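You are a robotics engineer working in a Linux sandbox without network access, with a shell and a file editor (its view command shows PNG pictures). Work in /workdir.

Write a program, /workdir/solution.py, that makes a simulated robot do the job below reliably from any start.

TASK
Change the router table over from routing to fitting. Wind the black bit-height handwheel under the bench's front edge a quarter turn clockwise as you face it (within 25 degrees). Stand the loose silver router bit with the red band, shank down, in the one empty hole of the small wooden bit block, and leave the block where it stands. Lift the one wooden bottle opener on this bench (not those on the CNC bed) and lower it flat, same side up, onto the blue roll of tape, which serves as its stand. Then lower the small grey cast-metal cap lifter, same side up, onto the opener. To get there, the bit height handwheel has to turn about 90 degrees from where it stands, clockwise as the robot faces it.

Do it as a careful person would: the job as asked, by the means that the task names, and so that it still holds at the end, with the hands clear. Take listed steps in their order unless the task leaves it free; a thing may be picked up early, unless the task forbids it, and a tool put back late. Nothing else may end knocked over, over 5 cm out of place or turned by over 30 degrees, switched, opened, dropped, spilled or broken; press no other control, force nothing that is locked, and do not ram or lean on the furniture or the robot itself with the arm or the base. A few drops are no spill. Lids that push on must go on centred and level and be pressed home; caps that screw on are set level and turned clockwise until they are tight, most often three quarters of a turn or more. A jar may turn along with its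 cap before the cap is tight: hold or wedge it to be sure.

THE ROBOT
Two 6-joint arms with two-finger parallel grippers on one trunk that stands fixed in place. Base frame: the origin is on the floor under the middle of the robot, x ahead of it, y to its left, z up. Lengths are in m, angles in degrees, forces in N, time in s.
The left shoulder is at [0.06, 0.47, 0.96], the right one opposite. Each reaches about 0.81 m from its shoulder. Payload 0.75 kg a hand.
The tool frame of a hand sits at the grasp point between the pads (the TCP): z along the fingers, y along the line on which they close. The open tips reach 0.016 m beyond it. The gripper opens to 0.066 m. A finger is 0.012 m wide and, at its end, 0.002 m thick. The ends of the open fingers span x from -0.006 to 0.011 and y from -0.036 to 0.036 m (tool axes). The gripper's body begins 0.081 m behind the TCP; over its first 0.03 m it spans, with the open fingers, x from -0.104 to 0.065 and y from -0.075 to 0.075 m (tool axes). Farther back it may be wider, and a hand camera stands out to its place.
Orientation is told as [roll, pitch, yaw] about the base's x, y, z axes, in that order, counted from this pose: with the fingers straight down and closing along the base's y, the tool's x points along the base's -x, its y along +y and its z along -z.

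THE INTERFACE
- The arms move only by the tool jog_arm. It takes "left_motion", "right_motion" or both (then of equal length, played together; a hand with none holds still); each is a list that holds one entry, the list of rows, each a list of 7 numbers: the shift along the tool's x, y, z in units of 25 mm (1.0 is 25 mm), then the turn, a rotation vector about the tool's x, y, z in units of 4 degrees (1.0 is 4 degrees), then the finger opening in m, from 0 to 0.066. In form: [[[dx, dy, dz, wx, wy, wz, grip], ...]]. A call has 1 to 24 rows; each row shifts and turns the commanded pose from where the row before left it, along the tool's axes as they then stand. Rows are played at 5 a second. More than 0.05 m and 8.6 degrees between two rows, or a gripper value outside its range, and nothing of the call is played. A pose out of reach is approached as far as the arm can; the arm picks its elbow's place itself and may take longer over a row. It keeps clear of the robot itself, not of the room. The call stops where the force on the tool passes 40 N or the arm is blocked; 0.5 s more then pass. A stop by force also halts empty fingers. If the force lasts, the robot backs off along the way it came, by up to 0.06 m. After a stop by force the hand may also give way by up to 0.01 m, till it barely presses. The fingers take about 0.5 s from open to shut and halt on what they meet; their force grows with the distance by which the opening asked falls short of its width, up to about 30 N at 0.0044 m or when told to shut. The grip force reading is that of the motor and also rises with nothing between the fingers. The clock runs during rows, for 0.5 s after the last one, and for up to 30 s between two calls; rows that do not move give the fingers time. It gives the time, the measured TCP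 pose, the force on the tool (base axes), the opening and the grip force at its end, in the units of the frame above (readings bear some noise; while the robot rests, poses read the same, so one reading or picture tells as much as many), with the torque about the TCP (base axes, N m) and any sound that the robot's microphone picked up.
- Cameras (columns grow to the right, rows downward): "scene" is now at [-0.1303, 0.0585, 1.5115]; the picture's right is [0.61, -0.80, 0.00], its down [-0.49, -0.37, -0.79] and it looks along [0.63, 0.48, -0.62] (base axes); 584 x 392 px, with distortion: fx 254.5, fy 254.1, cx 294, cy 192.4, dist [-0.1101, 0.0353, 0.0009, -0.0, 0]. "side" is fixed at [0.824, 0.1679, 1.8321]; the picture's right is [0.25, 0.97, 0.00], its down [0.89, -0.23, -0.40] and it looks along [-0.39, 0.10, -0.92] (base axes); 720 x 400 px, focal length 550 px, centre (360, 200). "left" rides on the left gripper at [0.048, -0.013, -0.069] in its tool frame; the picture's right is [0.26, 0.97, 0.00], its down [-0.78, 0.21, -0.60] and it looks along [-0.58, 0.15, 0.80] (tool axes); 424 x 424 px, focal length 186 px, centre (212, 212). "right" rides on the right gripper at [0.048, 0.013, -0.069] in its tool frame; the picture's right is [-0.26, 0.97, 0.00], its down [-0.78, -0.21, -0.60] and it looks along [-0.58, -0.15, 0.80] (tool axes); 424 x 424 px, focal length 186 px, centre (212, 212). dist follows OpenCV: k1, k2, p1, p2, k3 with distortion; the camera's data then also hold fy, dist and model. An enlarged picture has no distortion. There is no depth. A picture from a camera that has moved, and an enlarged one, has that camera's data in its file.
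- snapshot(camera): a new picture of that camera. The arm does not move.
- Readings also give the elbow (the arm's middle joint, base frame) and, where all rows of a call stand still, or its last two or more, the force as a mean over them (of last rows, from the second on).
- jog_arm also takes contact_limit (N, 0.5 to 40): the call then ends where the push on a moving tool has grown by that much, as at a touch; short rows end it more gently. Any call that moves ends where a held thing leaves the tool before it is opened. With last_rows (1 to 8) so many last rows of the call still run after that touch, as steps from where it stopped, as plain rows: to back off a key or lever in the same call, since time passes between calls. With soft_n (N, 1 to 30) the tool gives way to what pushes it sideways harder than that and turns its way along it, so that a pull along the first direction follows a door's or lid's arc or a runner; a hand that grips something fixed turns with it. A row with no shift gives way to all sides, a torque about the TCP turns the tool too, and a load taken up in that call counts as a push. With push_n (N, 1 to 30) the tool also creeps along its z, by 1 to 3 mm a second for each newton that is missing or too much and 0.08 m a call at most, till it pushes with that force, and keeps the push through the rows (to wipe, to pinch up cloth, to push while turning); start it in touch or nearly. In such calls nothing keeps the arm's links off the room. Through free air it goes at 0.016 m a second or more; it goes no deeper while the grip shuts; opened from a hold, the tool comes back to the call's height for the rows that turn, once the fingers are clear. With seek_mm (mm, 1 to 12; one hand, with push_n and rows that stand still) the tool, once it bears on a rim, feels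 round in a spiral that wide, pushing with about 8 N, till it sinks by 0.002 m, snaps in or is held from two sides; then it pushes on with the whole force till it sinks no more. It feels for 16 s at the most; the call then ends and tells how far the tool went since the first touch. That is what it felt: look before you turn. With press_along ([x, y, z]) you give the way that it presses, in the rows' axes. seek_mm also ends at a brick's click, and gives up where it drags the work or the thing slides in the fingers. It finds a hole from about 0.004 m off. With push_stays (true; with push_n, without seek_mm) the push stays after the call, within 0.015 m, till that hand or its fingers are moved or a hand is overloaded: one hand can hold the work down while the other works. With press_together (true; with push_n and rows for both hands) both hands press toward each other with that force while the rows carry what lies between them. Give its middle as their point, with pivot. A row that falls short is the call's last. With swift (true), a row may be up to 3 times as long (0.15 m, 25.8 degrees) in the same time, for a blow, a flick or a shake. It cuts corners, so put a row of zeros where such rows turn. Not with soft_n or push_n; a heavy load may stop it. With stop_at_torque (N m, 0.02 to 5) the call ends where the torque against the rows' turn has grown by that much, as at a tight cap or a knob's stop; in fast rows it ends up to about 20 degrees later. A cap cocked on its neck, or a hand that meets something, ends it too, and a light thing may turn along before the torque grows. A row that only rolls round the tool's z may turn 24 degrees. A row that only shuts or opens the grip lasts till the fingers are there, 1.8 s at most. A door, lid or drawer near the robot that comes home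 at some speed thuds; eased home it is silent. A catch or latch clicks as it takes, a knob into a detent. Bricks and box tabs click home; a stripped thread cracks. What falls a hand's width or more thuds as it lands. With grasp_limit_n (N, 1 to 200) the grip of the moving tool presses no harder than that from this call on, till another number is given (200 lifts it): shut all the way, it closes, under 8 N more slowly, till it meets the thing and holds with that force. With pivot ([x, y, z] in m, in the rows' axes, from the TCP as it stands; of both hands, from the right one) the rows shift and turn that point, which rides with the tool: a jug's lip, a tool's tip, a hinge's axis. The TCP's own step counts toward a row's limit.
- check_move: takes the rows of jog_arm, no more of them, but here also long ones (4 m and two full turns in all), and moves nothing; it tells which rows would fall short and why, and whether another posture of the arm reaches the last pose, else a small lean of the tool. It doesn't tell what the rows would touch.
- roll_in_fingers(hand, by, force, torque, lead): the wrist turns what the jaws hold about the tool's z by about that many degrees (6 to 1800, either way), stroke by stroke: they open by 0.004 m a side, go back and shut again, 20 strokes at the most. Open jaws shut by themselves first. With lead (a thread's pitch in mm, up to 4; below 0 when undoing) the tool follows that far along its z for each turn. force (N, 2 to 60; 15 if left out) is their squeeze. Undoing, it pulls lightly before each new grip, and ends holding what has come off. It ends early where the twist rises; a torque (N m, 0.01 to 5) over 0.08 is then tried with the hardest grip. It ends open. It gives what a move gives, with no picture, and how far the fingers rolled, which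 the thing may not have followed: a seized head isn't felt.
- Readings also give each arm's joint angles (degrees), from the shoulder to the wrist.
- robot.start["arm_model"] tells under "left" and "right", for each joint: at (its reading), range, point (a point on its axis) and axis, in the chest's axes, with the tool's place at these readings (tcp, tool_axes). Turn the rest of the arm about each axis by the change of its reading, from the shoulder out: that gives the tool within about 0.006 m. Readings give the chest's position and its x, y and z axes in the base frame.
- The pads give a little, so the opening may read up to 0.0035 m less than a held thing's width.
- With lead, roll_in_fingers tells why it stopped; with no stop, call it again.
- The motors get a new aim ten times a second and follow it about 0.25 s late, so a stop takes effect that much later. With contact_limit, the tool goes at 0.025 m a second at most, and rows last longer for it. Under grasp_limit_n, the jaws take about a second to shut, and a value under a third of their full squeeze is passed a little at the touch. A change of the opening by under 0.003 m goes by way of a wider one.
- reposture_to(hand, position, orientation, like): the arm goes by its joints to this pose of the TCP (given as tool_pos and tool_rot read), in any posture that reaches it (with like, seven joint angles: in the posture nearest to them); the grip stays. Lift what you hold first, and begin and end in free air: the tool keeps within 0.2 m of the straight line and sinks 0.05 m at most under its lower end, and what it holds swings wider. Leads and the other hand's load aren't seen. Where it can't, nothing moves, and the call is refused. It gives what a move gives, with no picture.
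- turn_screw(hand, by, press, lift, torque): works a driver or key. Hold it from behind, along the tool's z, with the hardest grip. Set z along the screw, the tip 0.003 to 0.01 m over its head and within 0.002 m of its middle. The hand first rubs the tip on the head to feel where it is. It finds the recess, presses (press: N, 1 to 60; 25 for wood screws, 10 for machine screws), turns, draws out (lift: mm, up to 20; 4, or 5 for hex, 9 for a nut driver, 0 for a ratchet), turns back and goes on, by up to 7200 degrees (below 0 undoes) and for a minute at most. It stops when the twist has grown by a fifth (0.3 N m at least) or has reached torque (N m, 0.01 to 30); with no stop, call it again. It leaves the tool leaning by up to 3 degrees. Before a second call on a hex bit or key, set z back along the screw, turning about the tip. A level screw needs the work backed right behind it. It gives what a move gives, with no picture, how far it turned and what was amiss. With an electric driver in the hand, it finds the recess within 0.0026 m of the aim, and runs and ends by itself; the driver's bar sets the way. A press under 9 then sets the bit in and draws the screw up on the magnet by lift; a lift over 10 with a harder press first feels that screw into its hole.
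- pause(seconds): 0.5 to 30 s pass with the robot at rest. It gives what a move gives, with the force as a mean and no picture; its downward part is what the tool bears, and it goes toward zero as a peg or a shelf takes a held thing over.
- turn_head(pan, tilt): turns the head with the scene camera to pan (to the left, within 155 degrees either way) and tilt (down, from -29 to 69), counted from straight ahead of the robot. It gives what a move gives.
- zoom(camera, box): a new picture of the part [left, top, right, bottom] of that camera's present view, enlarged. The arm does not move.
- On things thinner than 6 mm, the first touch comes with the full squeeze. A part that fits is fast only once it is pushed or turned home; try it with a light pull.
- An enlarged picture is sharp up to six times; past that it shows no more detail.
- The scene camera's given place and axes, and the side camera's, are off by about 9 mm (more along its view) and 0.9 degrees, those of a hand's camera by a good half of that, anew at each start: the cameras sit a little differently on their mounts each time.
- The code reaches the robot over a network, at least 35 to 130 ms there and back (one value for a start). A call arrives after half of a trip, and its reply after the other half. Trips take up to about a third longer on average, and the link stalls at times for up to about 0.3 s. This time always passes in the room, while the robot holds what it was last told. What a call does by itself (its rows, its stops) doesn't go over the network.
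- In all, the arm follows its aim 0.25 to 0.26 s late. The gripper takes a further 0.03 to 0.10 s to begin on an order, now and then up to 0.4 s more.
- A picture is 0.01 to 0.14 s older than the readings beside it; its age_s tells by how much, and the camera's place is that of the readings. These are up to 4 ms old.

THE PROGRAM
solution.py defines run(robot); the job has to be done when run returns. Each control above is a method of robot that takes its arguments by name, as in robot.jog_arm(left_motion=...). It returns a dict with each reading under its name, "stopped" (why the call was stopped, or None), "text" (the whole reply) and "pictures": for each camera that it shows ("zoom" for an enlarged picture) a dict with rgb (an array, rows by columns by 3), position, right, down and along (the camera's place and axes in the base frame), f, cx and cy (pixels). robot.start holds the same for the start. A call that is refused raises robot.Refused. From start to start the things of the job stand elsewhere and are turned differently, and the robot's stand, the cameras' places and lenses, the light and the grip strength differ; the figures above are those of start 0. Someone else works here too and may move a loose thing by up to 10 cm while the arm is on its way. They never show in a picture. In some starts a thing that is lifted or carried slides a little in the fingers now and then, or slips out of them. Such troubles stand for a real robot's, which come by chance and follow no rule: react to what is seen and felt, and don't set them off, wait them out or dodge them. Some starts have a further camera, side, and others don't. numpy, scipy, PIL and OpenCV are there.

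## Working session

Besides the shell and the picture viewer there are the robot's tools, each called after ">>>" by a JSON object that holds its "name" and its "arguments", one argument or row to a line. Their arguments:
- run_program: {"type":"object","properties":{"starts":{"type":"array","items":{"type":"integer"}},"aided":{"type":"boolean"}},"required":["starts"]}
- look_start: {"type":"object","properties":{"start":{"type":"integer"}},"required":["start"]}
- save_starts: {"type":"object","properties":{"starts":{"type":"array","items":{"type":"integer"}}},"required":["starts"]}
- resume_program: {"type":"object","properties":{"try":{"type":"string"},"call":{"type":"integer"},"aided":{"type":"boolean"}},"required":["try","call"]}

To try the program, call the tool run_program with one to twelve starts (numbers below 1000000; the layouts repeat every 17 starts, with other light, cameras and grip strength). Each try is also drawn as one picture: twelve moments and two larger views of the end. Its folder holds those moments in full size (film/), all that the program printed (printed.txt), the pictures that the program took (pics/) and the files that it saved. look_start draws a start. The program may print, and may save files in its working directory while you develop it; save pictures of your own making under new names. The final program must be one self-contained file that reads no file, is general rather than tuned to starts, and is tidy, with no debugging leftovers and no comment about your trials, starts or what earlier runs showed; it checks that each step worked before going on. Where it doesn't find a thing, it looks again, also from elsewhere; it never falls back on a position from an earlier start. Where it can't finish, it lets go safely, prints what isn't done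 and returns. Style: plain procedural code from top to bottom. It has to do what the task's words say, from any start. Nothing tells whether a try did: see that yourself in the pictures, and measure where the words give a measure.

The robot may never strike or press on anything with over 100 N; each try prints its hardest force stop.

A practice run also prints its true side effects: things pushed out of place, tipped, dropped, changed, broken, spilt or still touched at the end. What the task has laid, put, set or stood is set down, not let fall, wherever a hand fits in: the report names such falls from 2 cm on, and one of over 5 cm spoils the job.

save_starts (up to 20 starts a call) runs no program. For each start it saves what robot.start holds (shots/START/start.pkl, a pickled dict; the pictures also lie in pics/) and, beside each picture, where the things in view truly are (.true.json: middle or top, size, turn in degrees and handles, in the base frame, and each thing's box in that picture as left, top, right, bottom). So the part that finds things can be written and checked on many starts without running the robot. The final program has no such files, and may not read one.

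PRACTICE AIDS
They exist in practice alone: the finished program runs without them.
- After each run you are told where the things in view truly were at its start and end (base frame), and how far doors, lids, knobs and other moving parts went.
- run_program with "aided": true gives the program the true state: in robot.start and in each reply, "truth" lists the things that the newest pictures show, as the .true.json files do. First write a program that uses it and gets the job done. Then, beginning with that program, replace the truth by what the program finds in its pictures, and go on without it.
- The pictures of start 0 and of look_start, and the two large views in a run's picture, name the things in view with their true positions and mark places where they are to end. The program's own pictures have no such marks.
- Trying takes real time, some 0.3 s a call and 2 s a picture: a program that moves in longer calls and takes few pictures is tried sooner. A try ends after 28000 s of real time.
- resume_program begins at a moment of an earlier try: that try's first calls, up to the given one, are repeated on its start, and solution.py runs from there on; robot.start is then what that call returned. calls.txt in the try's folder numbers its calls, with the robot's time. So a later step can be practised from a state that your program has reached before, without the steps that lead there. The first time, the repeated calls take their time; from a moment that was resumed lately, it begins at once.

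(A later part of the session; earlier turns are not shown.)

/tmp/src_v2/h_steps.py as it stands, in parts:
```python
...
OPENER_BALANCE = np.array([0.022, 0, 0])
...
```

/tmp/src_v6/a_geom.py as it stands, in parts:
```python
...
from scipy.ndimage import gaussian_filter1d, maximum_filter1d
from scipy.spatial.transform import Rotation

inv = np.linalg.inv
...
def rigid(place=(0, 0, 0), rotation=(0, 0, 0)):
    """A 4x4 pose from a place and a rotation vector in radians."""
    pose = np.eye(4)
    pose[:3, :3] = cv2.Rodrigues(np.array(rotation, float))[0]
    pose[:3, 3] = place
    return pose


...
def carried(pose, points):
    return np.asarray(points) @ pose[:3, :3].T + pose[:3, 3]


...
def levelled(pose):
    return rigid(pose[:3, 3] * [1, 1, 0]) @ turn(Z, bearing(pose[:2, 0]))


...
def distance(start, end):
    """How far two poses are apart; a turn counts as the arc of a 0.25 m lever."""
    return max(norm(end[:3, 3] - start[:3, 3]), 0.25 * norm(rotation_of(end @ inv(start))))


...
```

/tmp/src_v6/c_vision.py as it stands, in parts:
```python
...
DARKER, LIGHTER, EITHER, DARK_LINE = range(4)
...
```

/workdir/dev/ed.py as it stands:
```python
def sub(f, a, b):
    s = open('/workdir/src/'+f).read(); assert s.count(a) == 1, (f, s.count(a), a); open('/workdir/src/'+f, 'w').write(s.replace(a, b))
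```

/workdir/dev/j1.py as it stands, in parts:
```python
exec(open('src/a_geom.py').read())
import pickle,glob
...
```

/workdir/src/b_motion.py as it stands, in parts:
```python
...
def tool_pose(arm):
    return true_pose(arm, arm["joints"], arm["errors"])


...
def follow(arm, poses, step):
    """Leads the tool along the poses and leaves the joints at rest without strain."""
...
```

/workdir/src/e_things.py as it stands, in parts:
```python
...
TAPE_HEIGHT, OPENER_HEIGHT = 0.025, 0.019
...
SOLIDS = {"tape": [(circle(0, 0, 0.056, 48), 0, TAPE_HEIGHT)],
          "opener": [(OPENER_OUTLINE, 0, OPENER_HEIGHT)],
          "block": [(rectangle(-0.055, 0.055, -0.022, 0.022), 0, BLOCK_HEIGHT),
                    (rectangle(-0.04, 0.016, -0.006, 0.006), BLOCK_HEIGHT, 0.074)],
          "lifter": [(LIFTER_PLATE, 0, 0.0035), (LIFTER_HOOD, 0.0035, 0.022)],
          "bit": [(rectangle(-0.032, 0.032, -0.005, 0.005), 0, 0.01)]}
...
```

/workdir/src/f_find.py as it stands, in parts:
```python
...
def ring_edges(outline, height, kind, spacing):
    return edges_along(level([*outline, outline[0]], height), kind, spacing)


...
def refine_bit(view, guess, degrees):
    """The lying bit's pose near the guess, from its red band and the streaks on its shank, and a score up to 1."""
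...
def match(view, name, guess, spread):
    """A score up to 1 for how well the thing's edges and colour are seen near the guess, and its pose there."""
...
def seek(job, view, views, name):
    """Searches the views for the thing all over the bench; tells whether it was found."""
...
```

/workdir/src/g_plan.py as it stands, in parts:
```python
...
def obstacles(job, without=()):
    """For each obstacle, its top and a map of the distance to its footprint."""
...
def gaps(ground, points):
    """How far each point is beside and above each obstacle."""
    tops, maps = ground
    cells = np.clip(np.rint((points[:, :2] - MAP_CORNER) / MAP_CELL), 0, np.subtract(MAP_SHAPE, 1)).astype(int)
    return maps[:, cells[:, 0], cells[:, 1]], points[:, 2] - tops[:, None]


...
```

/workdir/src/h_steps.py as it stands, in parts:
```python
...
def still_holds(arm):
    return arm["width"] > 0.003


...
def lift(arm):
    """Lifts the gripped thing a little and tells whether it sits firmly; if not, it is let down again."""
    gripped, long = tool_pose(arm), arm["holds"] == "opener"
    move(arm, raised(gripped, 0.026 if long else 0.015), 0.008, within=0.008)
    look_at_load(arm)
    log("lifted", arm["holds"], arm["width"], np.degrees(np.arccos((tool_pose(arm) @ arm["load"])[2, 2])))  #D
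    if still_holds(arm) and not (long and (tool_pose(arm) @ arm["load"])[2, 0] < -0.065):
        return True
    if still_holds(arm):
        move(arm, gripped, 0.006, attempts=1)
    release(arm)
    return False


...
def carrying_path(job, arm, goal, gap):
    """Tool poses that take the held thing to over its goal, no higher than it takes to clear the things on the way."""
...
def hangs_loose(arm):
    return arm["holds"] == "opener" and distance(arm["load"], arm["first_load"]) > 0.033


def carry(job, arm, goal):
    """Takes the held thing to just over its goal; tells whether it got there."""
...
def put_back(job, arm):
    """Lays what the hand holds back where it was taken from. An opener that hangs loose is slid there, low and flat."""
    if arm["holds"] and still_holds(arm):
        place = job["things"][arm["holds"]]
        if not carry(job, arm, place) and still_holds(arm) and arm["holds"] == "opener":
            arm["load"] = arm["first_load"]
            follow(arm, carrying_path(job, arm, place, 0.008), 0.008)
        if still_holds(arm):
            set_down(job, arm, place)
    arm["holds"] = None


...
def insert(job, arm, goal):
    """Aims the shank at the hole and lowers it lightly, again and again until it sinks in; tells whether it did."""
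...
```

```bash
cd /workdir; cat src/e_things.py src/f_find.py
```

```text
# ---------------------------------------------------------------- the things

def rectangle(x_low, x_high, y_low, y_high):
    return np.array([(x_low, y_low), (x_high, y_low), (x_high, y_high), (x_low, y_high)])


def circle(x, y, radius, count=24):
    angles = np.linspace(0, 2 * np.pi, count, endpoint=False)
    return np.c_[x + radius * np.cos(angles), y + radius * np.sin(angles)]


def level(outline, height):
    return np.c_[outline, np.full(len(outline), height)]


# A thing's frame has its origin on the ground under its middle. Outlines run counterclockwise.
SHANK_RADIUS, CHAMFER, BAND_RADIUS, BAND_LOW, BAND_HIGH = 0.0032, 0.0007, 0.0033, 0.034, 0.039
BIT_AXIS = rigid((-0.032, 0, 0.0032)) @ turn(Y, 88)  # from the shank's tip toward the head
BLOCK_HEIGHT, HOLE_DEPTH, HOLE_RADIUS = 0.03, 0.022, 0.004
HOLE = np.array([0.036, 0, BLOCK_HEIGHT])
TAPE_HEIGHT, OPENER_HEIGHT = 0.025, 0.019
OPENER_SIDE = np.array([(-1397, 87), (-1382, 229), (-1325, 325), (-1223, 339), (-1159, 312), (-1023, 227), (-905, 231),
                        (-521, 271), (-362, 382), (54, 559), (418, 676), (770, 722), (1109, 681), (1284, 580),
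                        (1372, 379), (1400, 102)]) / 1e4
OPENER_OUTLINE = np.vstack([OPENER_SIDE * [1, -1], OPENER_SIDE[::-1]])
LIFTER_PLATE = np.array([(0, 335), (-300, 158), (-342, -148), (-245, -330), (245, -330), (342, -148), (300, 158)]) / 1e4
LIFTER_HOOD = rectangle(-0.0202, 0.0202, 0.0008, 0.0185)
# Each thing as upright prisms: outline, foot and top.
SOLIDS = {"tape": [(circle(0, 0, 0.056, 48), 0, TAPE_HEIGHT)],
          "opener": [(OPENER_OUTLINE, 0, OPENER_HEIGHT)],
          "block": [(rectangle(-0.055, 0.055, -0.022, 0.022), 0, BLOCK_HEIGHT),
                    (rectangle(-0.04, 0.016, -0.006, 0.006), BLOCK_HEIGHT, 0.074)],
          "lifter": [(LIFTER_PLATE, 0, 0.0035), (LIFTER_HOOD, 0.0035, 0.022)],
          "bit": [(rectangle(-0.032, 0.032, -0.005, 0.005), 0, 0.01)]}
SEATED_BIT = level(circle(*HOLE[:2], 0.006), 0.074)
# The bench and what stands on it for good, as outline and top: the fence, the sander, the tins and blocks.
FIXTURES = [(rectangle(FRONT_EDGE, 0.5, -1, 1), -0.007), (rectangle(0.07, 0.5, -1, 1), 0.12),
            (rectangle(-0.09, 0.5, -1, -0.43), 0.15), (rectangle(-0.16, 0.5, 0.74, 1), 0.06)]
PLATFORM = level(rectangle(-0.4, 0.185, -0.6, 0.6), BENCH_HEIGHT + 0.003)


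def prism_points(outline, foot, top, spacing=0.012):
    ring = edges_along(level([*outline, outline[0]], 0), EITHER, spacing)[:, :2]
    return np.vstack([level(np.vstack([outline, ring]), height)
                      for height in np.linspace(foot, top, 2 + int((top - foot) / 0.03))])


def body_of(name):
    return np.vstack([prism_points(*solid) for solid in SOLIDS[name]])


# ---------------------------------------------------------------- finding the things

BAND = carried(BIT_AXIS, Z * (BAND_LOW + BAND_HIGH) / 2)
# Lightness, red over green and green over blue, as logarithms against the white top: mean and scatter.
COLOURS = {"tape": ((-1.4, -0.6, -1.05), (1.2, 0.35, 0.4)), "opener": ((-0.1, 0.2, 0.25), (0.55, 0.12, 0.13)),
           "block": ((-0.25, 0.24, 0.32), (0.6, 0.12, 0.13)), "lifter": ((-2.3, 0.09, 0.08), (1.1, 0.2, 0.2))}
# Where that colour shows, and the height at which the thing's outline is first picked out.
PATCHES = {"tape": (np.vstack([circle(0, 0, 0.054), circle(0, 0, 0.044)[::-1]]), TAPE_HEIGHT),
           "opener": (OPENER_OUTLINE * [0.93, 0.8], 0.01), "lifter": (LIFTER_PLATE * 0.85, 0.002),
           "block": (rectangle(-0.05, 0.05, -0.018, 0.018), BLOCK_HEIGHT)}


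def colour_features(light, white):
    logs = np.log(light / white + 0.01)
    return np.stack([logs.mean(-1), logs[..., 0] - logs[..., 1], logs[..., 1] - logs[..., 2]], -1).astype(np.float32)


def likeness(name, light, white):
    """How much each pixel looks like the thing, from 0 to 1. Pale wood may be burnt out by the sun."""
    mean, scatter = COLOURS[name]
    alike = np.exp(-0.5 * (((colour_features(light, white) - mean) / scatter) ** 2).sum(-1))
    return np.maximum(alike, 0.4 * (light[..., 0] > 0.95) * (name in ("opener", "block"))).astype(np.float32)


def redness(light, white):
    return np.clip(colour_features(light, white) @ np.float32([0, 2.5, -2.5]) - 0.5, 0, 1)


def ring_edges(outline, height, kind, spacing):
    return edges_along(level([*outline, outline[0]], height), kind, spacing)


def prism_edges(outline, foot, top, eye, spacing, rounding=0):
    """The edges of an upright prism as they show from the eye."""
    ring = ring_edges(outline, top, EITHER, spacing)
    outward, sight = np.cross(ring[:, 3:6] - ring[:, :3], Z) / 1e-4, eye - ring[:, :3]
    slant = np.arctan2((sight * outward).sum(1), sight[:, 2])[:, None]
    drop = rounding * (1 - abs(np.sin(slant)))
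    shift = np.where(slant > 0, foot - top + drop, -drop) * Z - rounding * (1 - np.cos(slant)) * outward
    outer = ring + np.c_[shift, shift, np.zeros(len(ring))]
    return outer if rounding else np.vstack([outer, ring[slant[:, 0] > 0]])


def rod_edges(radius, low, high, eye, spacing):
    """The two sides of a rod along z as they show from the eye."""
    side = radius * np.cross(Z, eye) / norm(eye[:2])
    return np.vstack([edges_along([way * side + low * Z, way * side + high * Z], EITHER, spacing) for way in (1, -1)])


def rim_edges(radius, height, toward, spacing):
    """The third of a circle about z that faces a given way."""
    corners = turn(Z, bearing(toward) + np.linspace(-60, 60, 7)) @ (radius, 0, height, 1)
    return edges_along(corners[:, :3], EITHER, spacing)


def edges_of(name, eye, spacing):
    """The edges of a thing, in its own frame, as they show from the eye."""
    if name == "bit":
        eye = carried(inv(BIT_AXIS), eye)
        rims = (SHANK_RADIUS, CHAMFER), (BAND_RADIUS, BAND_LOW), (BAND_RADIUS, BAND_HIGH)
        return edges_moved(BIT_AXIS, np.vstack([rod_edges(SHANK_RADIUS, CHAMFER, BAND_LOW, eye, spacing),
                                                rod_edges(BAND_RADIUS, BAND_LOW, BAND_HIGH, eye, spacing),
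                                                *[rim_edges(*rim, eye, spacing / 3) for rim in rims]]))
    parts = [prism_edges(*SOLIDS[name][0], eye, spacing, {"opener": 0.0058, "lifter": 0.0005}.get(name, 0))]
    if name == "tape":
        parts.append(ring_edges(circle(0, 0, 0.041, 48), TAPE_HEIGHT, EITHER, spacing))
    if name == "opener":
        parts.append(ring_edges(circle(-0.1177, 0, 0.0071), OPENER_HEIGHT, EITHER, spacing))
    if name == "block":
        parts.append(ring_edges(circle(*HOLE[:2], HOLE_RADIUS), BLOCK_HEIGHT, DARKER, spacing))
    if name == "lifter":
        hood, foot, top = SOLIDS[name][1]
        plate = np.vstack(parts + [ring_edges(circle(x, -0.021, 0.0025, 8), foot, EITHER, spacing) for x in (-0.02, 0.02)])
        rays = plate[:, :3] + np.linspace(0, top - foot, 6)[:, None, None] * (eye - plate[:, :3]) / eye[2]
        hidden = ((rays[..., :2] > hood[0]) & (rays[..., :2] < hood[2])).all(2).any(0)
        parts = [plate[~hidden], ring_edges(hood, top, EITHER, spacing)]
    return np.vstack(parts)


def streakiness(view, axis):
    """How well the picture along this axis shows streaks that run the length of a shiny shank and end at its tip."""
    eye, along = carried(inv(axis), view["pose"][:3, 3]), np.arange(-0.006, BAND_LOW - 0.0015, 0.001)
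    strip = np.linspace(-1, 1, 17)[:, None] * SHANK_RADIUS * np.cross(Z, eye) / norm(eye[:2]) + along[:, None, None] * Z
    pixels = project(view, carried(axis, strip))
    shown = maximum_filter1d(1 - sample(view["shown"], pixels).min(1), 5) < 0.01
    shank, beyond = shown & (along > 0.0015), shown & (along < -0.0015)
    if shank.sum() < 10:
        return 0
    logs = np.log(sample(view["light"], pixels).mean(2) + 0.02)
    slopes = gaussian_filter1d(gaussian_filter1d(logs, 1, axis=1, order=1), 0.7, axis=0)
    usual = slopes[shank].mean(0)
    alike = 2 * (slopes * usual).mean(1) / ((slopes ** 2 + usual ** 2).mean(1) + 4e-4)
    return np.sort(alike[shank])[:shank.sum() // 3].mean() - 0.5 * max(0, min(alike[beyond], default=0))


def refine_bit(view, guess, degrees):
    """The lying bit's pose near the guess, from its red band and the streaks on its shank, and a score up to 1."""
    cell, band = 0.0004, carried(guess, BAND)
    low = band[:2] - 0.014
    light, covered = from_above(view, low, 2 * band[:2] - low, band[2], cell)
    red = redness(cv2.GaussianBlur(light, (0, 0), 0.7), view["white"]) * covered
    count, _, stats, middles = cv2.connectedComponentsWithStats(np.uint8(red > 0.5))
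    largest = 1 + np.argmax(stats[1:, cv2.CC_STAT_AREA]) if count > 1 else 0
    if not 1.5e-5 < stats[largest, cv2.CC_STAT_AREA] * cell ** 2 < 1e-4:
        return 0, guess
    spot = np.r_[low + cell * middles[largest, ::-1], band[2]]
    sight = view["pose"][:3, 3] - spot

    def pose_at(yaw):
        along, across, up = carried(turn(Z, -yaw), sight)
        bulge = np.pi / 4 * SHANK_RADIUS * along / np.hypot(across, up)
        return rigid(spot) @ turn(Z, yaw) @ rigid(bulge * X - BAND)
    yaws = bearing(guess[:2, 0]) + np.arange(-3 * degrees, 3 * degrees, 0.5)
    scores = [streakiness(view, pose_at(yaw) @ BIT_AXIS) for yaw in yaws]
    log("  refine bit", max(scores), stats[largest, cv2.CC_STAT_AREA] * cell ** 2 * 1e6, (pose_at(yaws[np.argmax(scores)]) - guess)[:2, 3] * 1e3, yaws[np.argmax(scores)], max([0] + [s for s, y in zip(scores, yaws) if abs(wrapped(y - yaws[np.argmax(scores)])) > 20]))  #D
    return max(scores), pose_at(yaws[np.argmax(scores)])


def colour_share(view, name, pose):
    """How well the thing's colour shows where it should, from 0 to 1."""
    if name == "bit":
        points, test = BAND + level(circle(0, 0, 0.0005), 0), redness
    else:
        points, test = ring_edges(*PATCHES[name], EITHER, 0.002)[:, :3], functools.partial(likeness, name)
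    pixels = project(view, carried(pose, points[:, None]))
    shown = sample(view["shown"], pixels)
    return min(1, (test(sample(view["light"], pixels), view["white"]) * shown).sum() / (shown.sum() + 0.1) / 0.3)


def match(view, name, guess, spread):
    """A score up to 1 for how well the thing's edges and colour are seen near the guess, and its pose there."""
    eye = carried(inv(guess), view["pose"][:3, 3])
    pixel = norm(eye) / view["f"]
    edges = edges_of(name, eye, 5 * pixel)

    def model(change):
        return [(view, view["pose"], edges_moved(nudged(guess, change), edges))]
    start = search(model, np.zeros(6), spread, int(np.clip(4 * abs(spread[:3]).max() / pixel, 8, 80)))
    change, quality, _ = fit(model, np.zeros(6), spread, start, (4, 3, 2, 2))
    pose = nudged(guess, change)
    log("  match", name, round(quality, 2), round(float(colour_share(view, name, pose)), 2), change[:3] * 1e3, np.degrees(change[3:]))  #D
    return quality * colour_share(view, name, pose), pose


def refine(view, name, guess, degrees):
    """The score and pose of a thing that lies flat within some millimetres and degrees of the guess."""
    if name == "bit":
        return refine_bit(view, guess, degrees)
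    return match(view, name, guess, np.diag([0.003, 0.003, 0, 0, 0, np.radians(degrees)])[:, [0, 1, 5]])


def hole_darkness(view, block):
    """How much darker the place of the empty hole is than the wood round it, from 0 to 1."""
    inside, around = (np.median(sample(view["light"], project(view, carried(block, ring))[:, None]))
                      for ring in HOLE + np.array([level(circle(0, 0, radius), 0) for radius in (0.002, 0.009)]))
    return np.clip(np.log((around + 0.01) / (inside + 0.01)) / 2, 0, 1)


def mosaic(views, low, high, height, cell):
    light, covered = from_above(views[0], low, high, height, cell)
    for view in views[1:]:
        more, also = from_above(view, low, high, height, cell)
        light[also], covered = more[also], covered | also
    return cv2.GaussianBlur(light, (0, 0), 0.7), covered


def peaks_of(scores, low, cell, least, apart):
    """Poses at the few highest peaks of a map of scores, best first."""
    poses = []
    while scores.max() > least and len(poses) < 7:
        row, column = np.unravel_index(scores.argmax(), scores.shape)
        poses.append(rigid((*(low + cell * np.array([row, column])), 0)))
        log("  peak", scores.max(), poses[-1][:2, 3])  #D
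        cv2.circle(scores, (int(column), int(row)), int(apart / cell), 0, -1)
    return poses


def red_spots(views, low, high):
    """Poses of the bit that put its band on the small red spots in the views, best first."""
    cell = 0.001
    light, covered = mosaic(views, low, high, BAND[2], cell)
    red = redness(light, views[0]["white"]) * covered
    return peaks_of(cv2.blur(red, (5, 5)) - 3 * cv2.blur(red, (25, 25)), low - BAND[:2], cell, 0.15, 0.02)


def score_maps(views, name, low, high, cell, yaws, edges_at, contrast):
    """For each yaw, a map of how well the thing's colour and the level edges edges_at(yaw) show at each place."""
    patch, height = PATCHES[name]
    light, covered = mosaic(views, low, high, height, cell)
    features = colour_features(light + 0.03, views[0]["white"]) * np.float32([1, 2.5, 2.5])
    slopes = cv2.Sobel(features, -1, 0, 1) + 1j * cv2.Sobel(features, -1, 1, 0)
    ridges = (slopes ** 2).sum(2) / ((abs(slopes) ** 2).sum(2) + contrast ** 2)
    ridges *= cv2.erode(np.float32(covered), np.ones((7, 7)))
    ridges = cv2.GaussianBlur(np.dstack([ridges.real, ridges.imag]).astype(np.float32), (0, 0), 0.7)
    alike = likeness(name, light, views[0]["white"]) * covered
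    edges = [edges_moved(turn(Z, yaw), edges_at(yaw)) for yaw in yaws]
    radius = int(norm(np.vstack(edges)[:, :2], axis=1).max() / cell) + 2
    ridges, alike = (cv2.copyMakeBorder(image, *[radius] * 4, cv2.BORDER_CONSTANT) for image in (ridges, alike))
    maps = []
    for yaw, turned in zip(yaws, edges):
        normals = -((turned[:, 3:5] - turned[:, :2]) @ [1e4, 1e4j]) ** 2 / len(turned)
        pattern = np.zeros((2 * radius + 1, 2 * radius + 1, 2), np.float32)
        cells = np.rint(turned[:, :2] / cell + radius).astype(int)
        np.add.at(pattern, tuple(cells.T), np.c_[normals.real, normals.imag])
        corners = np.rint(carried(turn(Z, yaw), level(patch, 0))[:, 1::-1] / cell + radius).astype(np.int32)
        area = cv2.fillPoly(np.zeros(pattern.shape[:2], np.float32), [corners], 1)
        maps.append(cv2.matchTemplate(ridges, pattern, cv2.TM_CCORR)
                    * np.minimum(cv2.matchTemplate(alike, area / area.sum(), cv2.TM_CCORR) / 0.5, 1))
    return np.array(maps)


def ranked_poses(maps, low, cell, yaws, least):
    """The best pose on each of the maps, best first, without the poor ones and those like a better one."""
    scores, poses = maps.max((1, 2)), []
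    for k in np.argsort(-scores):
        place = low + cell * np.array(np.unravel_index(maps[k].argmax(), maps[k].shape))
        pose = rigid((*place, 0)) @ turn(Z, yaws[k])
        if scores[k] > max(least, 0.7 * scores.max()) and all(distance(pose, other) > 0.1 for other in poses):
            poses.append(pose)
            log("  candidate", round(float(scores[k]), 3), pose[:2, 3], round(bearing(pose[:2, 0])))  #D
    return poses[:7]


def candidates(views, name):
    """Poses all over the bench at which the thing's outline and colour are most alike to the views, best first."""
    low, high, cell = np.array([FRONT_EDGE - 0.06, -0.5]), (0.06, 0.8), 0.0025
    if name == "bit":
        return red_spots(views, low, high)
    yaws = np.linspace(0, 360, {"tape": 1, "lifter": 30}.get(name, 72), endpoint=False)
    outline = ring_edges(SOLIDS[name][0][0], 0, EITHER, cell)
    maps = score_maps(views, name, low, high, cell, yaws, lambda yaw: outline, 0.9)
    if name == "lifter":
        return peaks_of(maps.max(0), low, cell, max(0.1, 0.5 * maps.max()), 0.03)
    return ranked_poses(maps, low, cell, yaws, 0.1)


def lifter_candidates(close, place):
    """The lifter's outline is nearly round; its hood and holes in a close view tell which way it is turned."""
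    low, cell, yaws = place[:2] - 0.07, 0.001, np.arange(0, 360, 5)

    def edges_at(yaw):
        eye = carried(turn(Z, -yaw), close["pose"][:3, 3] - place)
        edges = edges_of("lifter", eye, 2 * cell)
        parallax = (edges[:, :3] - eye) * (edges[:, 2:3] - PATCHES["lifter"][1]) / (eye[2] - edges[:, 2:3])
        return edges + np.c_[parallax, parallax, np.zeros(len(edges))]
    maps = score_maps([close], "lifter", low, low + 0.14, cell, yaws, edges_at, 0.25)
    return ranked_poses(maps, low, cell, yaws, 0.42)


SPAN = {"bit": 0.1, "block": 0.15, "lifter": 0.22, "opener": 0.32, "tape": 0.15}
SURE = {"bit": 0.7, "block": 0.55, "lifter": 0.55, "opener": 0.55, "tape": 0.55}


def confirm(job, view, name):
    """Looks closely at where the thing should be and notes its exact pose; tells whether it is there."""
    if name not in job["things"]:
        return False
    guess = job["things"][name]
    close = zoom(view, guess[:3, 3], SPAN[name])
    keep("confirm " + name, close, guess=guess)  #D
    score, pose = refine(close, name, guess, 3)
    if score > SURE[name]:
        job["things"][name] = pose
    return score > SURE[name]


def resting_poses(job, view, name, guess):
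    """The guess, and before it the pose on top of the tape or the opener that would look the same from the camera."""
    support = "tape" if name == "opener" else "opener"
    if support in job["things"] and name not in ("tape", "block"):
        (outline, _, top), under = SOLIDS[support][0], job["things"][support]
        sight = view["pose"][:3, 3] - guess[:3, 3]
        on_top = rigid(sight * (under[2, 3] + top) / sight[2]) @ guess
        if cv2.pointPolygonTest(np.float32(outline), (inv(under) @ on_top)[:2, 3].tolist(), False) > 0:
            return [on_top, guess]
    return [guess]


def seek(job, view, views, name):
    """Searches the views for the thing all over the bench; tells whether it was found."""
    best, close, place = SURE[name], None, None
    for rough in candidates(views, name):
        if close is None or norm(rough[:3, 3] - place) > 0.03:
            close, place = zoom(view, rough[:3, 3], SPAN[name]), rough[:3, 3]
            keep("seek " + name, close, guess=rough)  #D
        for guess in lifter_candidates(close, rough[:3, 3]) if name == "lifter" else [rough]:
            for resting in resting_poses(job, view, name, guess):
                score, pose = refine(close, name, resting, 60 if name == "bit" else 5)
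                score *= hole_darkness(close, pose) if name == "block" else 1
                if score > best:
                    best, job["things"][name] = score + 0.03, pose
    return best > SURE[name]


def outlooks(job):
    """Whole views with enlargements to search in: from the head, and then from the hands high over the bench."""
    for places in ([(-0.25, -0.05), (-0.25, 0.4)], [(-0.15, -0.35), (-0.15, 0.15), (-0.15, 0.6), (-0.3, 0.15)]):
        yield job["scene"], [zoom(job["scene"], (x, y, 0), 0.42) for x, y in places]
    for arm in job["arms"]:
        for aside in (-0.1, 0.3):
            place = np.array([-0.3, shoulder_of(arm)[1] + SIDE[arm["hand"]] * aside, 0.25])
            if reach_over(job, arm, hover_pose(arm, place, 120 * SIDE[arm["hand"]])):
                view = look_from_hand(arm)
                yield view, [view]


def look_around(job, needed):
    """Brings the things' poses up to date, searching for those that have moved; tells whether the needed ones are seen."""
    missing = [name for name in SOLIDS if name in (*needed, *job["things"]) and not confirm(job, job["scene"], name)]
    if missing and any([park(arm) for arm in job["arms"]]):
        missing = [name for name in missing if not confirm(job, job["scene"], name)]
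    for view, views in outlooks(job) if missing else ():
        for each in views: keep("wide", each)  #D
        missing = [name for name in missing if not seek(job, view, views, name)]
        if not set(missing) & set(needed):
            break
    log("things", {k: (*v[:3, 3].round(4).tolist(), round(bearing(v[:2, 0]))) for k, v in job["things"].items()}, "missing", missing)  #D
    return not set(missing) & set(needed)
```

```bash
cd /workdir; for f in runs/0{2,3}*/log.txt; do n=$(grep -c "TEXT.*left the tool" $f); if [ $n -gt 0 ]; then echo $f $n; grep -E "gripped|TEXT.*left the tool" $f | grep -B1 "left the tool" | cut -c1-90; fi; done; cat src/c_vision.py
```

```text
runs/021_start11/log.txt 1
 145  213.4 gripped opener 0.05 28.6
 146  215.8 TEXT jog_arm ['stopped in row 9 (left hand): the held thing left the tool; the
runs/022_start13/log.txt 1
 164  241.7 gripped opener 0.0498 27.1
 165  244.0 TEXT jog_arm ['stopped in row 9 (left hand): the held thing left the tool; the
runs/024_start22/log.txt 2
  76  122.0 gripped bit 0.0082 33.1
  77  124.4 TEXT jog_arm ['stopped in row 7 (right hand): the held thing left the tool; th
--
 144  213.2 gripped opener 0.0499 32.8
 145  215.6 TEXT jog_arm ['stopped in row 9 (left hand): the held thing left the tool; the
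runs/029_start2002/log.txt 1
 295  438.3 gripped opener 0.05 27.8
 300  445.3 TEXT jog_arm ['stopped in row 13 (left hand): the held thing left the tool; th
runs/029_start50001/log.txt 1
 180  267.9 gripped lifter 0.0195 33.0
 185  273.9 TEXT jog_arm ['stopped in row 11 (left hand): the held thing left the tool; th
runs/029_start50002/log.txt 1
 246  350.4 gripped lifter 0.0192 32.7
 251  357.2 TEXT jog_arm ['stopped in row 13 (left hand): the held thing left the tool; th
runs/033_start30/log.txt 1
 121  174.6 gripped opener 0.0499 32.7
 131  188.2 TEXT jog_arm ['stopped in row 10 (left hand): the held thing left the tool; th
runs/033_start4/log.txt 1
  46   57.0 gripped opener 0.05 32.5
  64   82.5 TEXT jog_arm ['stopped in row 18 (left hand): the held thing left the tool; th


# ---------------------------------------------------------------- pictures

def as_view(picture):
    """A picture without distortion, in linear light, with its camera's stated pose."""
    rgb, centre = picture["rgb"], np.array([picture["cx"], picture["cy"]]) - 0.5
    if picture.get("dist") is not None:
        lens = np.array([[picture["f"], 0, centre[0]], [0, picture["fy"], centre[1]], [0, 0, 1]])
        ideal = np.array([[picture["f"], 0, centre[0]], [0, picture["f"], centre[1]], [0, 0, 1]])
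        rgb = cv2.undistort(rgb, lens, np.array(picture["dist"]), None, ideal)
    pose = rigid(picture["position"], rotation_of(np.column_stack([picture[key] for key in ("right", "down", "along")])))
    return dict(light=(rgb.astype(np.float32) / 255) ** 2.2, f=picture["f"], centre=centre, pose=pose,
                shown=np.pad(np.ones(np.subtract(rgb.shape[:2], 6), np.float32), 3), screens=[])


def project(view, points, pose=None):
    pose = view["pose"] if pose is None else pose
    seen = (np.asarray(points) - pose[:3, 3]) @ pose[:3, :3]
    return view["centre"] + view["f"] * seen[..., :2] / np.maximum(seen[..., 2:], 1e-3)


def sample(image, pixels):
    grid = np.clip(pixels, -1e4, 1e4).reshape(len(pixels), -1, 2).astype(np.float32)
    return cv2.remap(image, grid, None, cv2.INTER_LINEAR).reshape(pixels.shape[:-1] + image.shape[2:])


def screened(view, screens):
    """The view with the parts out of use that lie behind any of the screens, each a cloud of points."""
    shown = view["shown"].copy()
    for points in screens:
        outline = cv2.convexHull(np.clip(project(view, points), -30000, 30000).astype(np.int32))
        cv2.fillConvexPoly(shown, outline, 0)
        cv2.polylines(shown, [outline], True, 0, 7)
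    return {**view, "shown": shown, "screens": view["screens"] + screens}


def zoom(view, point, span):
    """An enlarged view, about span metres high at the point, from the camera whose whole view is given."""
    size = np.array(view["shown"].shape[::-1])
    share = np.clip(span * view["f"] / carried(inv(view["pose"]), point)[2] / size[1], 1 / 6, 1)
    corner = np.clip(project(view, point) - size * share / 2, 0, size * (1 - share))
    box = np.r_[corner, corner + size * share].astype(int).tolist()
    picture = view["robot"].zoom(camera=view["camera"], box=box)["pictures"]["zoom"]
    return screened({**view, **as_view(picture), "pose": view["pose"]}, view["screens"])


def snapshot(robot, camera):
    return dict(as_view(robot.snapshot(camera=camera)["pictures"][camera]), robot=robot, camera=camera)


def from_above(view, low, high, height, cell):
    """The view laid onto a level plane, as a map with rows along x and columns along y, and what it covers."""
    xs, ys = np.meshgrid(np.arange(low[0], high[0], cell), np.arange(low[1], high[1], cell), indexing="ij")
    pixels = project(view, np.dstack([xs, ys, np.full_like(xs, height)]))
    return sample(view["light"], pixels), sample(view["shown"], pixels) > 0.99


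# ---------------------------------------------------------------- fitting models to edges

# An edge is a row of seven numbers: a point, a point a little farther along it, and its kind.
# Seen along the edge, its left side is the darker or the lighter one, or either; or it is a dark line.
DARKER, LIGHTER, EITHER, DARK_LINE = range(4)


def edges_along(corners, kind, spacing):
    rows = []
    for start, end in zip(np.array(corners[:-1], float), np.array(corners[1:], float)):
        count = max(1, round(norm(end - start) / spacing))
        points = start + np.outer((np.arange(count) + 0.5) / count, end - start)
        rows.append(np.c_[points, points + 1e-4 * (end - start) / norm(end - start), np.full(count, kind)])
    return np.vstack(rows)


def edges_moved(pose, edges):
    return np.c_[carried(pose, edges[:, :3]), carried(pose, edges[:, 3:6]), edges[:, 6]]


def edge_strengths(view, camera, edges, reach):
    """How strongly each edge shows at offsets of up to reach pixels across it."""
    start = project(view, edges[:, :3], camera)
    along = project(view, edges[:, 3:6], camera) - start
    along /= norm(along, axis=1, keepdims=True) + 1e-12
    across = along[:, ::-1] * [1, -1]
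    offsets = np.arange(-reach - 6, reach + 6.25, 0.5)
    pixels = start[:, None] + offsets[:, None] * across[:, None]
    profile = sum(sample(view["light"], pixels + k * along[:, None]) for k in (-1.5, 0, 1.5)) / 3
    slopes = gaussian_filter1d(profile, 1.6, axis=1, order=1) / (profile.mean((1, 2), keepdims=True) + 0.01)
    slope = slopes.mean(2)
    falls, rises = np.maximum(-slope, 0), np.maximum(slope, 0)
    dips = np.sqrt(np.max([np.roll(falls, k, 1) * np.roll(rises, -k, 1) for k in range(2, 10)], 0))
    strength = np.choose(edges[:, 6:].astype(int), [falls, rises, np.sqrt(slope ** 2 + 4 * slopes.var(2)), dips])
    shown = maximum_filter1d(1 - sample(view["shown"], pixels), 7, axis=1) < 0.01
    return across, offsets[12:-12], np.where(shown, strength, np.nan)[:, 12:-12]


def edge_slopes(model, state, spread, across):
    """How many pixels each edge moves across itself for a step along each column of spread."""
    def places(values):
        return np.vstack([project(view, edges[:, :3], camera) for view, camera, edges in model(values)])
    now = places(state)
    return np.array([((places(state + 1e-3 * step) - now) * across).sum(1) * 1e3 for step in spread.T]).T


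def search(model, guess, spread, reach):
    """The state near the guess that puts most edges on edges of the pictures, found by trying many."""
    found = [edge_strengths(*part, reach) for part in model(guess)]
    strength = np.nan_to_num(np.vstack([part[2] for part in found]))
    useful = strength.max(1) > 0.04
    if useful.sum() < 10:
        return guess
    slopes = edge_slopes(model, guess, spread, np.vstack([part[0] for part in found]))[useful]
    strength = np.minimum(strength[useful] / 0.08, 1) ** 2
    random = np.random.default_rng(0)
    trials = random.normal(size=(4000, spread.shape[1]))
    for blur in (6, 4, 2.5, 1.5, 1):
        blurred = gaussian_filter1d(maximum_filter1d(strength, int(2 * blur) + 1, axis=1), blur, axis=1)
        blurred[:, [0, -1]] = 0
        columns = np.clip(np.rint(2 * (trials @ slopes.T + reach)), 0, 4 * reach).astype(int)
        scores = blurred[np.arange(len(slopes)), columns].sum(1) - 0.5 * (trials ** 2).sum(1)
        best = trials[np.argsort(-scores)[:60]]
        scatter = min(0.5, blur / np.sqrt((slopes ** 2).sum(1).mean()))
        trials = np.vstack([best, random.normal(np.repeat(best, 30, 0), scatter)])
    return guess + spread @ best[0]


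def fit(model, guess, spread, start=None, reaches=(6, 4, 3, 2, 2)):
    """Pulls a model onto the nearest edges. model(state) lists (view, camera pose, edges) for each view.

    Gives the state, the share of the edges in sight that were met, and the covariance."""
    state = np.array(guess if start is None else start, float)
    for reach in reaches:
        found = [edge_strengths(*part, reach) for part in model(state)]
        offsets, strength = found[0][1][1:-1], np.vstack([part[2] for part in found])
        before, here, after = strength[:, :-2], strength[:, 1:-1], strength[:, 2:]
        peaks = (here >= before) & (here > after) & (here > 0.02)
        merit = np.where(peaks, np.sqrt(here) * np.exp(-1.1 * (offsets / reach) ** 2), 0)
        exact = offsets + 0.25 * (before - after) / np.minimum(before - 2 * here + after, -1e-9)
        met = peaks.any(1)
        misses = np.where(met, exact[np.arange(len(met)), merit.argmax(1)], 0)
        slopes = edge_slopes(model, state, spread, np.vstack([part[0] for part in found])) * met[:, None]
        step = np.zeros(spread.shape[1])
        for scale in (reach / 2, reach / 3, reach / 4, reach / 4):
            weights = 2 / (1 + ((misses - slopes @ step) / scale) ** 2)
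            stiffness = slopes.T @ (slopes * weights[:, None]) + np.eye(len(step))
            step = np.linalg.solve(stiffness, slopes.T @ (weights * misses) - np.linalg.pinv(spread) @ (state - guess))
        state = state + spread @ step
    in_sight = np.isfinite(strength[:, 2 * reach]).sum()
    quality = (met & (abs(misses - slopes @ step) < 1)).sum() / max(in_sight, 0.25 * len(met))
    return state, quality, spread @ inv(stiffness) @ spread.T


# ---------------------------------------------------------------- the router table

# The bench frame has its origin where the router's bit comes through the top, x away from the front edge.
BENCH_HEIGHT = 0.83
FRONT_EDGE = -0.415
TOP_FRONT, TOP_SIDE = -0.3365, 0.4112
TRACK_FRONT, TRACK_BACK = -0.154, -0.1243
PLATE_FRONT, PLATE_SIDE = -0.1121, 0.1486
TABLE_EDGES = np.vstack([edges_along([(*start, 0), (*end, 0)], kind, 0.009) for start, end, kind in [
    ((TOP_FRONT, -0.4), (TOP_FRONT, 0.4), DARK_LINE),
    ((-0.33, TOP_SIDE), (-0.16, TOP_SIDE), DARK_LINE), ((-0.12, TOP_SIDE), (0.1, TOP_SIDE), DARK_LINE),
    ((-0.33, -TOP_SIDE), (-0.16, -TOP_SIDE), DARK_LINE), ((-0.12, -TOP_SIDE), (0.1, -TOP_SIDE), DARK_LINE),
    ((TRACK_FRONT, 0.7), (TRACK_FRONT, -0.7), DARKER), ((TRACK_BACK, -0.7), (TRACK_BACK, 0.7), DARKER),
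    ((PLATE_FRONT, 0.13), (PLATE_FRONT, -0.13), DARKER),
    ((-0.09, -PLATE_SIDE), (0.09, -PLATE_SIDE), DARKER), ((0.09, PLATE_SIDE), (-0.09, PLATE_SIDE), DARKER),
    ((FRONT_EDGE, -0.7), (FRONT_EDGE, 0.7), DARKER)]])


def spot_table(view):
    """A rough pose of the bench frame, from the pattern of white top, black parts and wood, and its score."""
    cell, low = 0.008, np.array([0.0, -1.5])
    light, covered = from_above(view, low, (1.5, 1.5), BENCH_HEIGHT, cell)
    logs = np.log(light + 0.01)
    features = np.dstack([logs.mean(2), 2 * (logs[..., 0] - logs[..., 2])])
    features[~covered] = features[covered].mean(0) if covered.any() else 0
    grid = np.dstack([*np.meshgrid(np.arange(-0.4, 0.1, cell), np.arange(-0.55, 0.55, cell), indexing="ij")])
    trials = []
    for yaw in range(-18, 19, 2):
        x, y = np.moveaxis(grid @ turn(Z, yaw)[:2, :2], 2, 0)
        pattern = np.where(((x > TOP_FRONT) & (abs(y) < TOP_SIDE))[..., None], (0, 0), (-0.5, 2))
        pattern[(x > TRACK_FRONT) & (x < TRACK_BACK) | (x > PLATE_FRONT) & (abs(y) < PLATE_SIDE)] = (-2.5, 0)
        scores = cv2.matchTemplate(features, pattern.astype(np.float32), cv2.TM_CCOEFF_NORMED)
        scores *= cv2.matchTemplate(np.float32(covered), np.ones_like(x, np.float32), cv2.TM_CCORR) > 0.6 * x.size
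        place = low + cell * np.array(np.unravel_index(scores.argmax(), scores.shape)) - grid[0, 0]
        trials.append((scores.max(), rigid((*place, BENCH_HEIGHT)) @ turn(Z, yaw)))
    return max(trials, key=lambda trial: trial[0])
```

```bash
cd /workdir; cp -r src /tmp/src_v7; cat dev/debug.py; cat build.sh; cat src/d_world.py
```

```text
import pickle  #D
np.set_printoptions(precision=4, suppress=True, linewidth=220)  #D
DBG = dict(n=0, robot=None, time=0, calls=0)  #D
def log(*a):  #D
    with open("log.txt", "a") as f: print("%4d %6.1f" % (DBG["calls"], DBG["time"]), *[round(float(x), 4) if isinstance(x, (float, np.floating)) else x for x in a], file=f)  #D
def record(*a):  #D
    with open("rec.pkl", "ab") as f: pickle.dump(a, f)  #D
def keep(tag, view, **k):  #D
    record("view", tag, {**view, "robot": None, "light": np.rint(255 * view["light"] ** (1 / 2.2)).astype(np.uint8), "shown": view["shown"] > 0.5}, {**k, "call": DBG["calls"], "truth": dict(TRUTH)})  #D
TRUTH = {}  #D
class Spy:  #D
    def __init__(self, robot):  #D
        self.robot, self.start, self.Refused = robot, robot.start, robot.Refused  #D
        TRUTH.update({t["name"]: t for t in robot.start.get("truth") or []})  #D
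    def __getattr__(self, name):  #D
        def call(**k):  #D
            DBG["calls"] += 1  #D
            r = getattr(self.robot, name)(**k); DBG["time"] = r.get("time_s", DBG["time"])  #D
            TRUTH.update({t["name"]: t for t in r.get("truth") or []})  #D
            for key in r:  #D
                if "sound" in key or "hear" in key: log("SOUND", key, r[key])  #D
            extra = [l for l in r.get("text", "").splitlines() if not l.startswith(("left", "right", "time_s", "chest", "head", "stops so"))]  #D
            if extra and name not in ("snapshot", "zoom"): log("TEXT", name, extra)  #D
            return r  #D
        return call  #D
#!/bin/bash
# build.sh [experiment.py]  -> debug build;  build.sh final -> clean build
cd /workdir
if [ "$1" = final ]; then cat src/*.py | grep -v '#D$' > solution.py
else cat src/*.py dev/debug.py $1 > solution.py; fi
python3 -m py_compile solution.py && wc -l solution.py


def white_in(view, otherwise):
    """The colour of the table's white top in this view."""
    top = np.mgrid[TOP_FRONT + 0.01:TRACK_FRONT - 0.01:0.01, 0.01 - TOP_SIDE:TOP_SIDE:0.01, 0:1][..., 0]
    pixels = project(view, np.moveaxis(top, 0, 2))
    colours = sample(view["light"], pixels)[sample(view["shown"], pixels) > 0.99]
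    if len(colours) < 300:
        return otherwise
    return np.median(colours[colours[:, 2] >= np.percentile(colours[:, 2], 30)], axis=0) + 0.001


def turn_head_to(robot, camera_place, point):
    way = point - camera_place
    robot.turn_head(pan=float(bearing(way)), tilt=float(min(bearing([norm(way[:2]), -way[2]]), 68)))


def look_from_head(job, point):
    """Turns the head to a point on the bench and finds the camera's true pose from the table's lines."""
    robot, base = job["robot"], job["base"]
    turn_head_to(robot, robot.start["pictures"]["scene"]["position"], carried(inv(base), point))
    view = snapshot(robot, "scene")
    stated, spread = view["pose"], np.diag([0.012] * 3 + [0.015] * 3)
    views = [view]

    def model(change):
        return [(each, nudged(base @ stated, change), TABLE_EDGES) for each in views]
    change, _, _ = fit(model, np.zeros(6), spread, search(model, np.zeros(6), spread, 15))
    view["pose"] = nudged(base @ stated, change)
    views = [zoom(view, (-0.19, y, 0), 0.55) for y in (-0.2, 0.25)]
    change, quality, _ = fit(model, np.zeros(6), spread, change)
    view["pose"] = nudged(base @ stated, change)
    log("head", quality, change)  #D
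    if quality < 0.55:
        return False
    base = turn(Z, bearing((view["pose"] @ inv(stated))[:2, 0]))
    base[:3, 3] = (view["pose"][:3, 3] - carried(base, stated[:3, 3])) * [1, 1, 0] - BENCH_HEIGHT * Z
    view["white"] = white_in(view, np.full(3, 0.6))
    job.update(scene=view, base=base)
    return True


def find_table(job):
    robot = job["robot"]
    pan, tilt = robot.start["head pan, tilt"]
    for pan, tilt in ((pan, tilt), (0, 45), (35, 45), (-35, 45)):
        robot.turn_head(pan=pan, tilt=tilt)
        score, bench = spot_table(snapshot(robot, "scene"))
        job["base"] = inv(bench)
        if score > 0.3 and look_from_head(job, (-0.27, 0.1, 0)):
            for arm in job["arms"]:
                arm["base"] = job["base"]
            return True
    return False


# ---------------------------------------------------------------- calibrating the hands

FINGERTIP = np.array([0.0025, 0, 0.0169])


def finger_corners(opening, depth):
    """The four corners of the finger on the tool's +y side, this far back from its tip."""
    return np.array([(x, opening / 2 + y, FINGERTIP[2] - depth)
                     for x in (0.0074 + 0.204 * depth, -0.0025 - 0.358 * depth)
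                     for y in (0.1005 * depth, 0.0022 + 0.437 * depth)])


def finger_edges(opening):
    """The outline of both fingers as the hand's camera sees it, in the tool frame."""
    tip, near, middle, far = (finger_corners(opening, depth) for depth in (0, 0.001, 0.03, 0.05))
    one = np.vstack([edges_along(corners, DARKER, 0.0012) for corners in (
        (middle[1], near[1]), (tip[0] - 0.001 * X, tip[2] + 0.001 * X), (near[2], far[2]))])
    return np.vstack([one, np.c_[one[:, :6] * [1, -1, 1, 1, -1, 1], np.full(len(one), LIGHTER)]])


def screens_of(arm):
    """The fingers and what they hold, as clouds of points in the tool frame."""
    corners = np.vstack([finger_corners(arm["width"], depth) for depth in (0, 0.07)])
    load = [carried(arm["load"], body_of(arm["holds"]))] if arm["holds"] in ("opener", "lifter") else []
    return [corners, corners * [1, -1, 1]] + load


def look_from_hand(arm):
    """A view of the hand's camera. The table's lines in it sharpen what is known of the arm's errors."""
    take_reading(arm, arm["robot"].pause(seconds=0.5))
    whole = snapshot(arm["robot"], arm["hand"])
    camera = whole["pose"] = tool_pose(arm) @ arm["mount"]
    view = screened(whole, [carried(tool_pose(arm), points) for points in screens_of(arm)]
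                    + [carried(pose, body_of(name)) for name, pose in arm["things"].items() if name != arm["holds"]])
    edges = TABLE_EDGES[carried(inv(camera), TABLE_EDGES[:, :3])[:, 2] > 0.04]
    edges = edges[sample(view["shown"], project(view, edges[:, :3], camera)) > 0] if len(edges) else edges
    spread = np.linalg.cholesky(arm["doubt"] + np.diag(FRESH_DOUBT ** 2))

    def model(errors):
        return [(view, true_pose(arm, arm["joints"], errors) @ arm["mount"], edges)]
    trusted = False
    if len(edges) > 40:
        errors, quality, doubt = fit(model, arm["errors"], spread, search(model, arm["errors"], spread, 40))
        trusted = quality > 0.45
        before = tool_pose(arm)  #D
        if trusted:
            arm.update(errors=errors, doubt=doubt)
        log("  look", arm["hand"], len(edges), quality, (tool_pose(arm) - before)[:3, 3] * 1e3, np.degrees(rotation_of(tool_pose(arm) @ inv(before))))  #D
    if not arm["calibrated"]:
        arm["white"] = white_in(view, arm["white"])
    whole.update(pose=tool_pose(arm) @ arm["mount"], white=arm["white"], trusted=trusted)
    return screened(whole, [carried(tool_pose(arm), points) for points in screens_of(arm)[:2]])


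def find_mount(arm):
    """Finds where the camera sits on the hand from the outline of the fingers against the white top."""
    robot, hand, nominal = arm["robot"], arm["hand"], CAMERA_MOUNT[arm["hand"]]
    shots = []
    for opening, span in ((OPEN, 0.11), (0.02, 0.09)):
        if arm["grip"] != opening:
            set_grip(arm, opening)
        whole = dict(as_view(robot.start["pictures"][hand]), robot=robot, camera=hand, pose=nominal)
        shots.append((zoom(whole, (0, 0, 0), span), finger_edges(arm["width"])))

    def model(change):
        return [(view, nudged(nominal, change), edges) for view, edges in shots]
    for view, edges in shots: keep("mount", view, edges=edges)  #D
    spread, change, best = np.diag([0.005] * 3 + [0.008] * 3), np.zeros(6), 0.6
    for reach in (90, 50):
        change, quality, _ = fit(model, np.zeros(6), spread, search(model, change, spread, reach), (15, 10, 6, 4, 2, 2))
        log("  mounting", hand, quality, change)  #D
        if quality > best:
            best, arm["mount"] = quality, nudged(nominal, change)
    log("mount", hand, best)  #D
    return best > 0.6


def hover_pose(arm, point, yaw=0):
    """A pose high over the point, with the fingers leaning as the reach asks."""
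    way = point - shoulder_of(arm)
    lean = np.clip(200 * (norm(way[:2]) - 0.56), -10, 20)
    return overhead(arm, rigid(point) @ turn(Z, bearing(way)) @ turn(Y, -lean) @ turn(Z, yaw) @ FINGERS_DOWN)


def calibrate(arm):
    """Learns the camera's mount and the arm's errors over the white top; tells whether that worked."""
    if arm["calibrated"]:
        return True
    mounted, looks = False, 0
    for x, y, yaw in ((-0.23, 0.24, 0), (-0.28, 0.12, 45), (-0.2, 0.18, -30), (-0.25, 0.3, 20), (-0.3, 0.05, 0)):
        travel(arm, hover_pose(arm, np.array([x, np.clip(shoulder_of(arm)[1], -y, y), 0]), yaw * SIDE[arm["hand"]]))
        mounted = mounted or find_mount(arm)
        looks += mounted and look_from_hand(arm)["trusted"]
        if looks == 2:
            arm["calibrated"] = True
            break
    return arm["calibrated"]
```

```bash
cd /workdir/dev; cat > /tmp/e.py <<'EOF'
from ed import sub
sub('a_geom.py', "from scipy.spatial.transform", "from scipy.optimize import linprog\nfrom scipy.spatial.transform")
s=open('../src/f_find.py').read()
a=s.index("def resting_poses"); b=s.index("def seek(")
s=s[:a]+'''def settled(job, name, pose):
    """The pose in which the thing comes to rest at this place: flat, or propped on the things that lie there."""
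    ground = obstacles(job, [other for other, place in job["things"].items() if other == name or place[2, 3] > 0.035])
    points = np.vstack(ring_edges(SOLIDS[name][0][0], 0, EITHER, 0.005)[:, :3] * np.linspace(0, 0.97, 12)[:, None, None])
    beside, above = gaps(ground, carried(levelled(pose), points))
    plane = linprog(OPENER_BALANCE * (name == "opener") + Z, -points - Z, (above * (beside == 0)).min(0), bounds=(-1, 1)).x
    return levelled(pose) @ rigid(plane[2] * Z, np.cross(plane, Z))


def resting_poses(job, view, name, guess):
    """The guess, and before it the poses on or against other things that would look much the same from the camera."""
    sight, poses = view["pose"][:3, 3] - guess[:3, 3], [guess]
    for height in () if name in ("tape", "block") else (0.01, TAPE_HEIGHT, TAPE_HEIGHT + OPENER_HEIGHT):
        for _ in range(2):
            pose = settled(job, name, rigid(sight * height / sight[2]) @ guess)
            height = pose[2, 3]
        if all(distance(pose, other) > 0.005 for other in poses):
            poses.insert(0, pose)
    return poses


'''+s[b:]
open('../src/f_find.py','w').write(s)
sub('f_find.py','''    """The score and pose of a thing that lies flat within some millimetres and degrees of the guess."""
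    if name == "bit":
        return refine_bit(view, guess, degrees)
    return match(view, name, guess, np.diag([0.003, 0.003, 0, 0, 0, np.radians(degrees)])[:, [0, 1, 5]])
''','''    """The score and pose of a thing that lies within some millimetres and degrees of the guess."""
    if name == "bit":
        return refine_bit(view, guess, degrees)
    ways = [0, 1, 5] if guess[2, 2] > 0.99999 else range(6)
    return match(view, name, guess, np.diag([0.003, 0.003, 0.001, 0.015, 0.015, np.radians(degrees)])[:, ways])
''')
sub('h_steps.py','''    if still_holds(arm) and not (long and (tool_pose(arm) @ arm["load"])[2, 0] < -0.065):''','''    if still_holds(arm) and not (long and (inv(arm["first_load"]) @ arm["load"])[2, 0] < -0.065):''')
sub('h_steps.py','''    """Lays what the hand holds back where it was taken from. An opener that hangs loose is slid there, low and flat."""
    if arm["holds"] and still_holds(arm):
        place = job["things"][arm["holds"]]
        if not carry(job, arm, place) and still_holds(arm) and arm["holds"] == "opener":
            arm["load"] = arm["first_load"]
            follow(arm, carrying_path(job, arm, place, 0.008), 0.008)
        if still_holds(arm):
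''','''    """Lays what the hand holds back where it was taken from; an opener that hangs loose is let down where it is."""
    if arm["holds"] and still_holds(arm):
        place = job["things"][arm["holds"]]
        if not carry(job, arm, place) and hangs_loose(arm):
            place = settled(job, "opener", tool_pose(arm) @ arm["load"])
        if still_holds(arm):
''')
EOF
python3 -c "exec(open('/tmp/e.py').read())"; cd ..; ./build.sh; cat dev/t_b2.py | head -40; cat dev/sh.py
```

```text
1776 solution.py
from t_b import *
import lib
L=[]
lib.log=lambda *a: L.append(a)
for s in S:
    if s['run']=='2002': s['pose']=rigid((-.116,.125,0))
    L.clear(); c=candidates([V(e) for e in s['wide']],'lifter')
    a=' '.join('%.2f%s'%(l[1],'*' if norm(l[2]-s['pose'][:2,3])<.025 else '') for l in L)
    L.clear(); t=time.time(); v=V(s['close'] or s['wide'][0]); c=lifter_candidates(v,s['pose'][:3,3]+[.01,.01,0]); t=time.time()-t
    print(s['run'],a,'|',[l[1] for l in L],((c[0]-s['pose'])[:2,3]*1e3).round(1),round(wrapped(bearing(c[0][:2,0])-bearing(s['pose'][:2,0]))),np.round([refine(v,'lifter',p,5)[0] for p in c],2),round(t,2))
R=pickle.load(open('/tmp/b2002.pkl','rb'))
seen=set()
for e in R:
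    k=(e['raw']['camera'],*e['guess'][:2,3].round(2))
    if e['tag']=='seek lifter' and k not in seen:
        seen.add(k);L.clear(); v=V(e); c=lifter_candidates(v,e['guess'][:3,3]); print(e['call'],k[0],e['guess'][:2,3],[l[1] for l in L][:3],np.round([refine(v,'lifter',p,5)[0] for p in c],2))
from lib import *
import fnmatch
# sh.py runs cols width tagpattern...
R=recs(sys.argv[1]); ims=[]
for e in R:
    if any(fnmatch.fnmatch(e['tag'],p) for p in sys.argv[4:]):
        im=bgr(V(e)); cv2.putText(im,e['run'][9:]+' %d '%e['call']+e['tag'],(5,15),0,0.5,(0,0,255),1); ims.append(im)
print(len(ims)); mont(ims[:48],'v/a.png',int(sys.argv[2]),int(sys.argv[3]))
```

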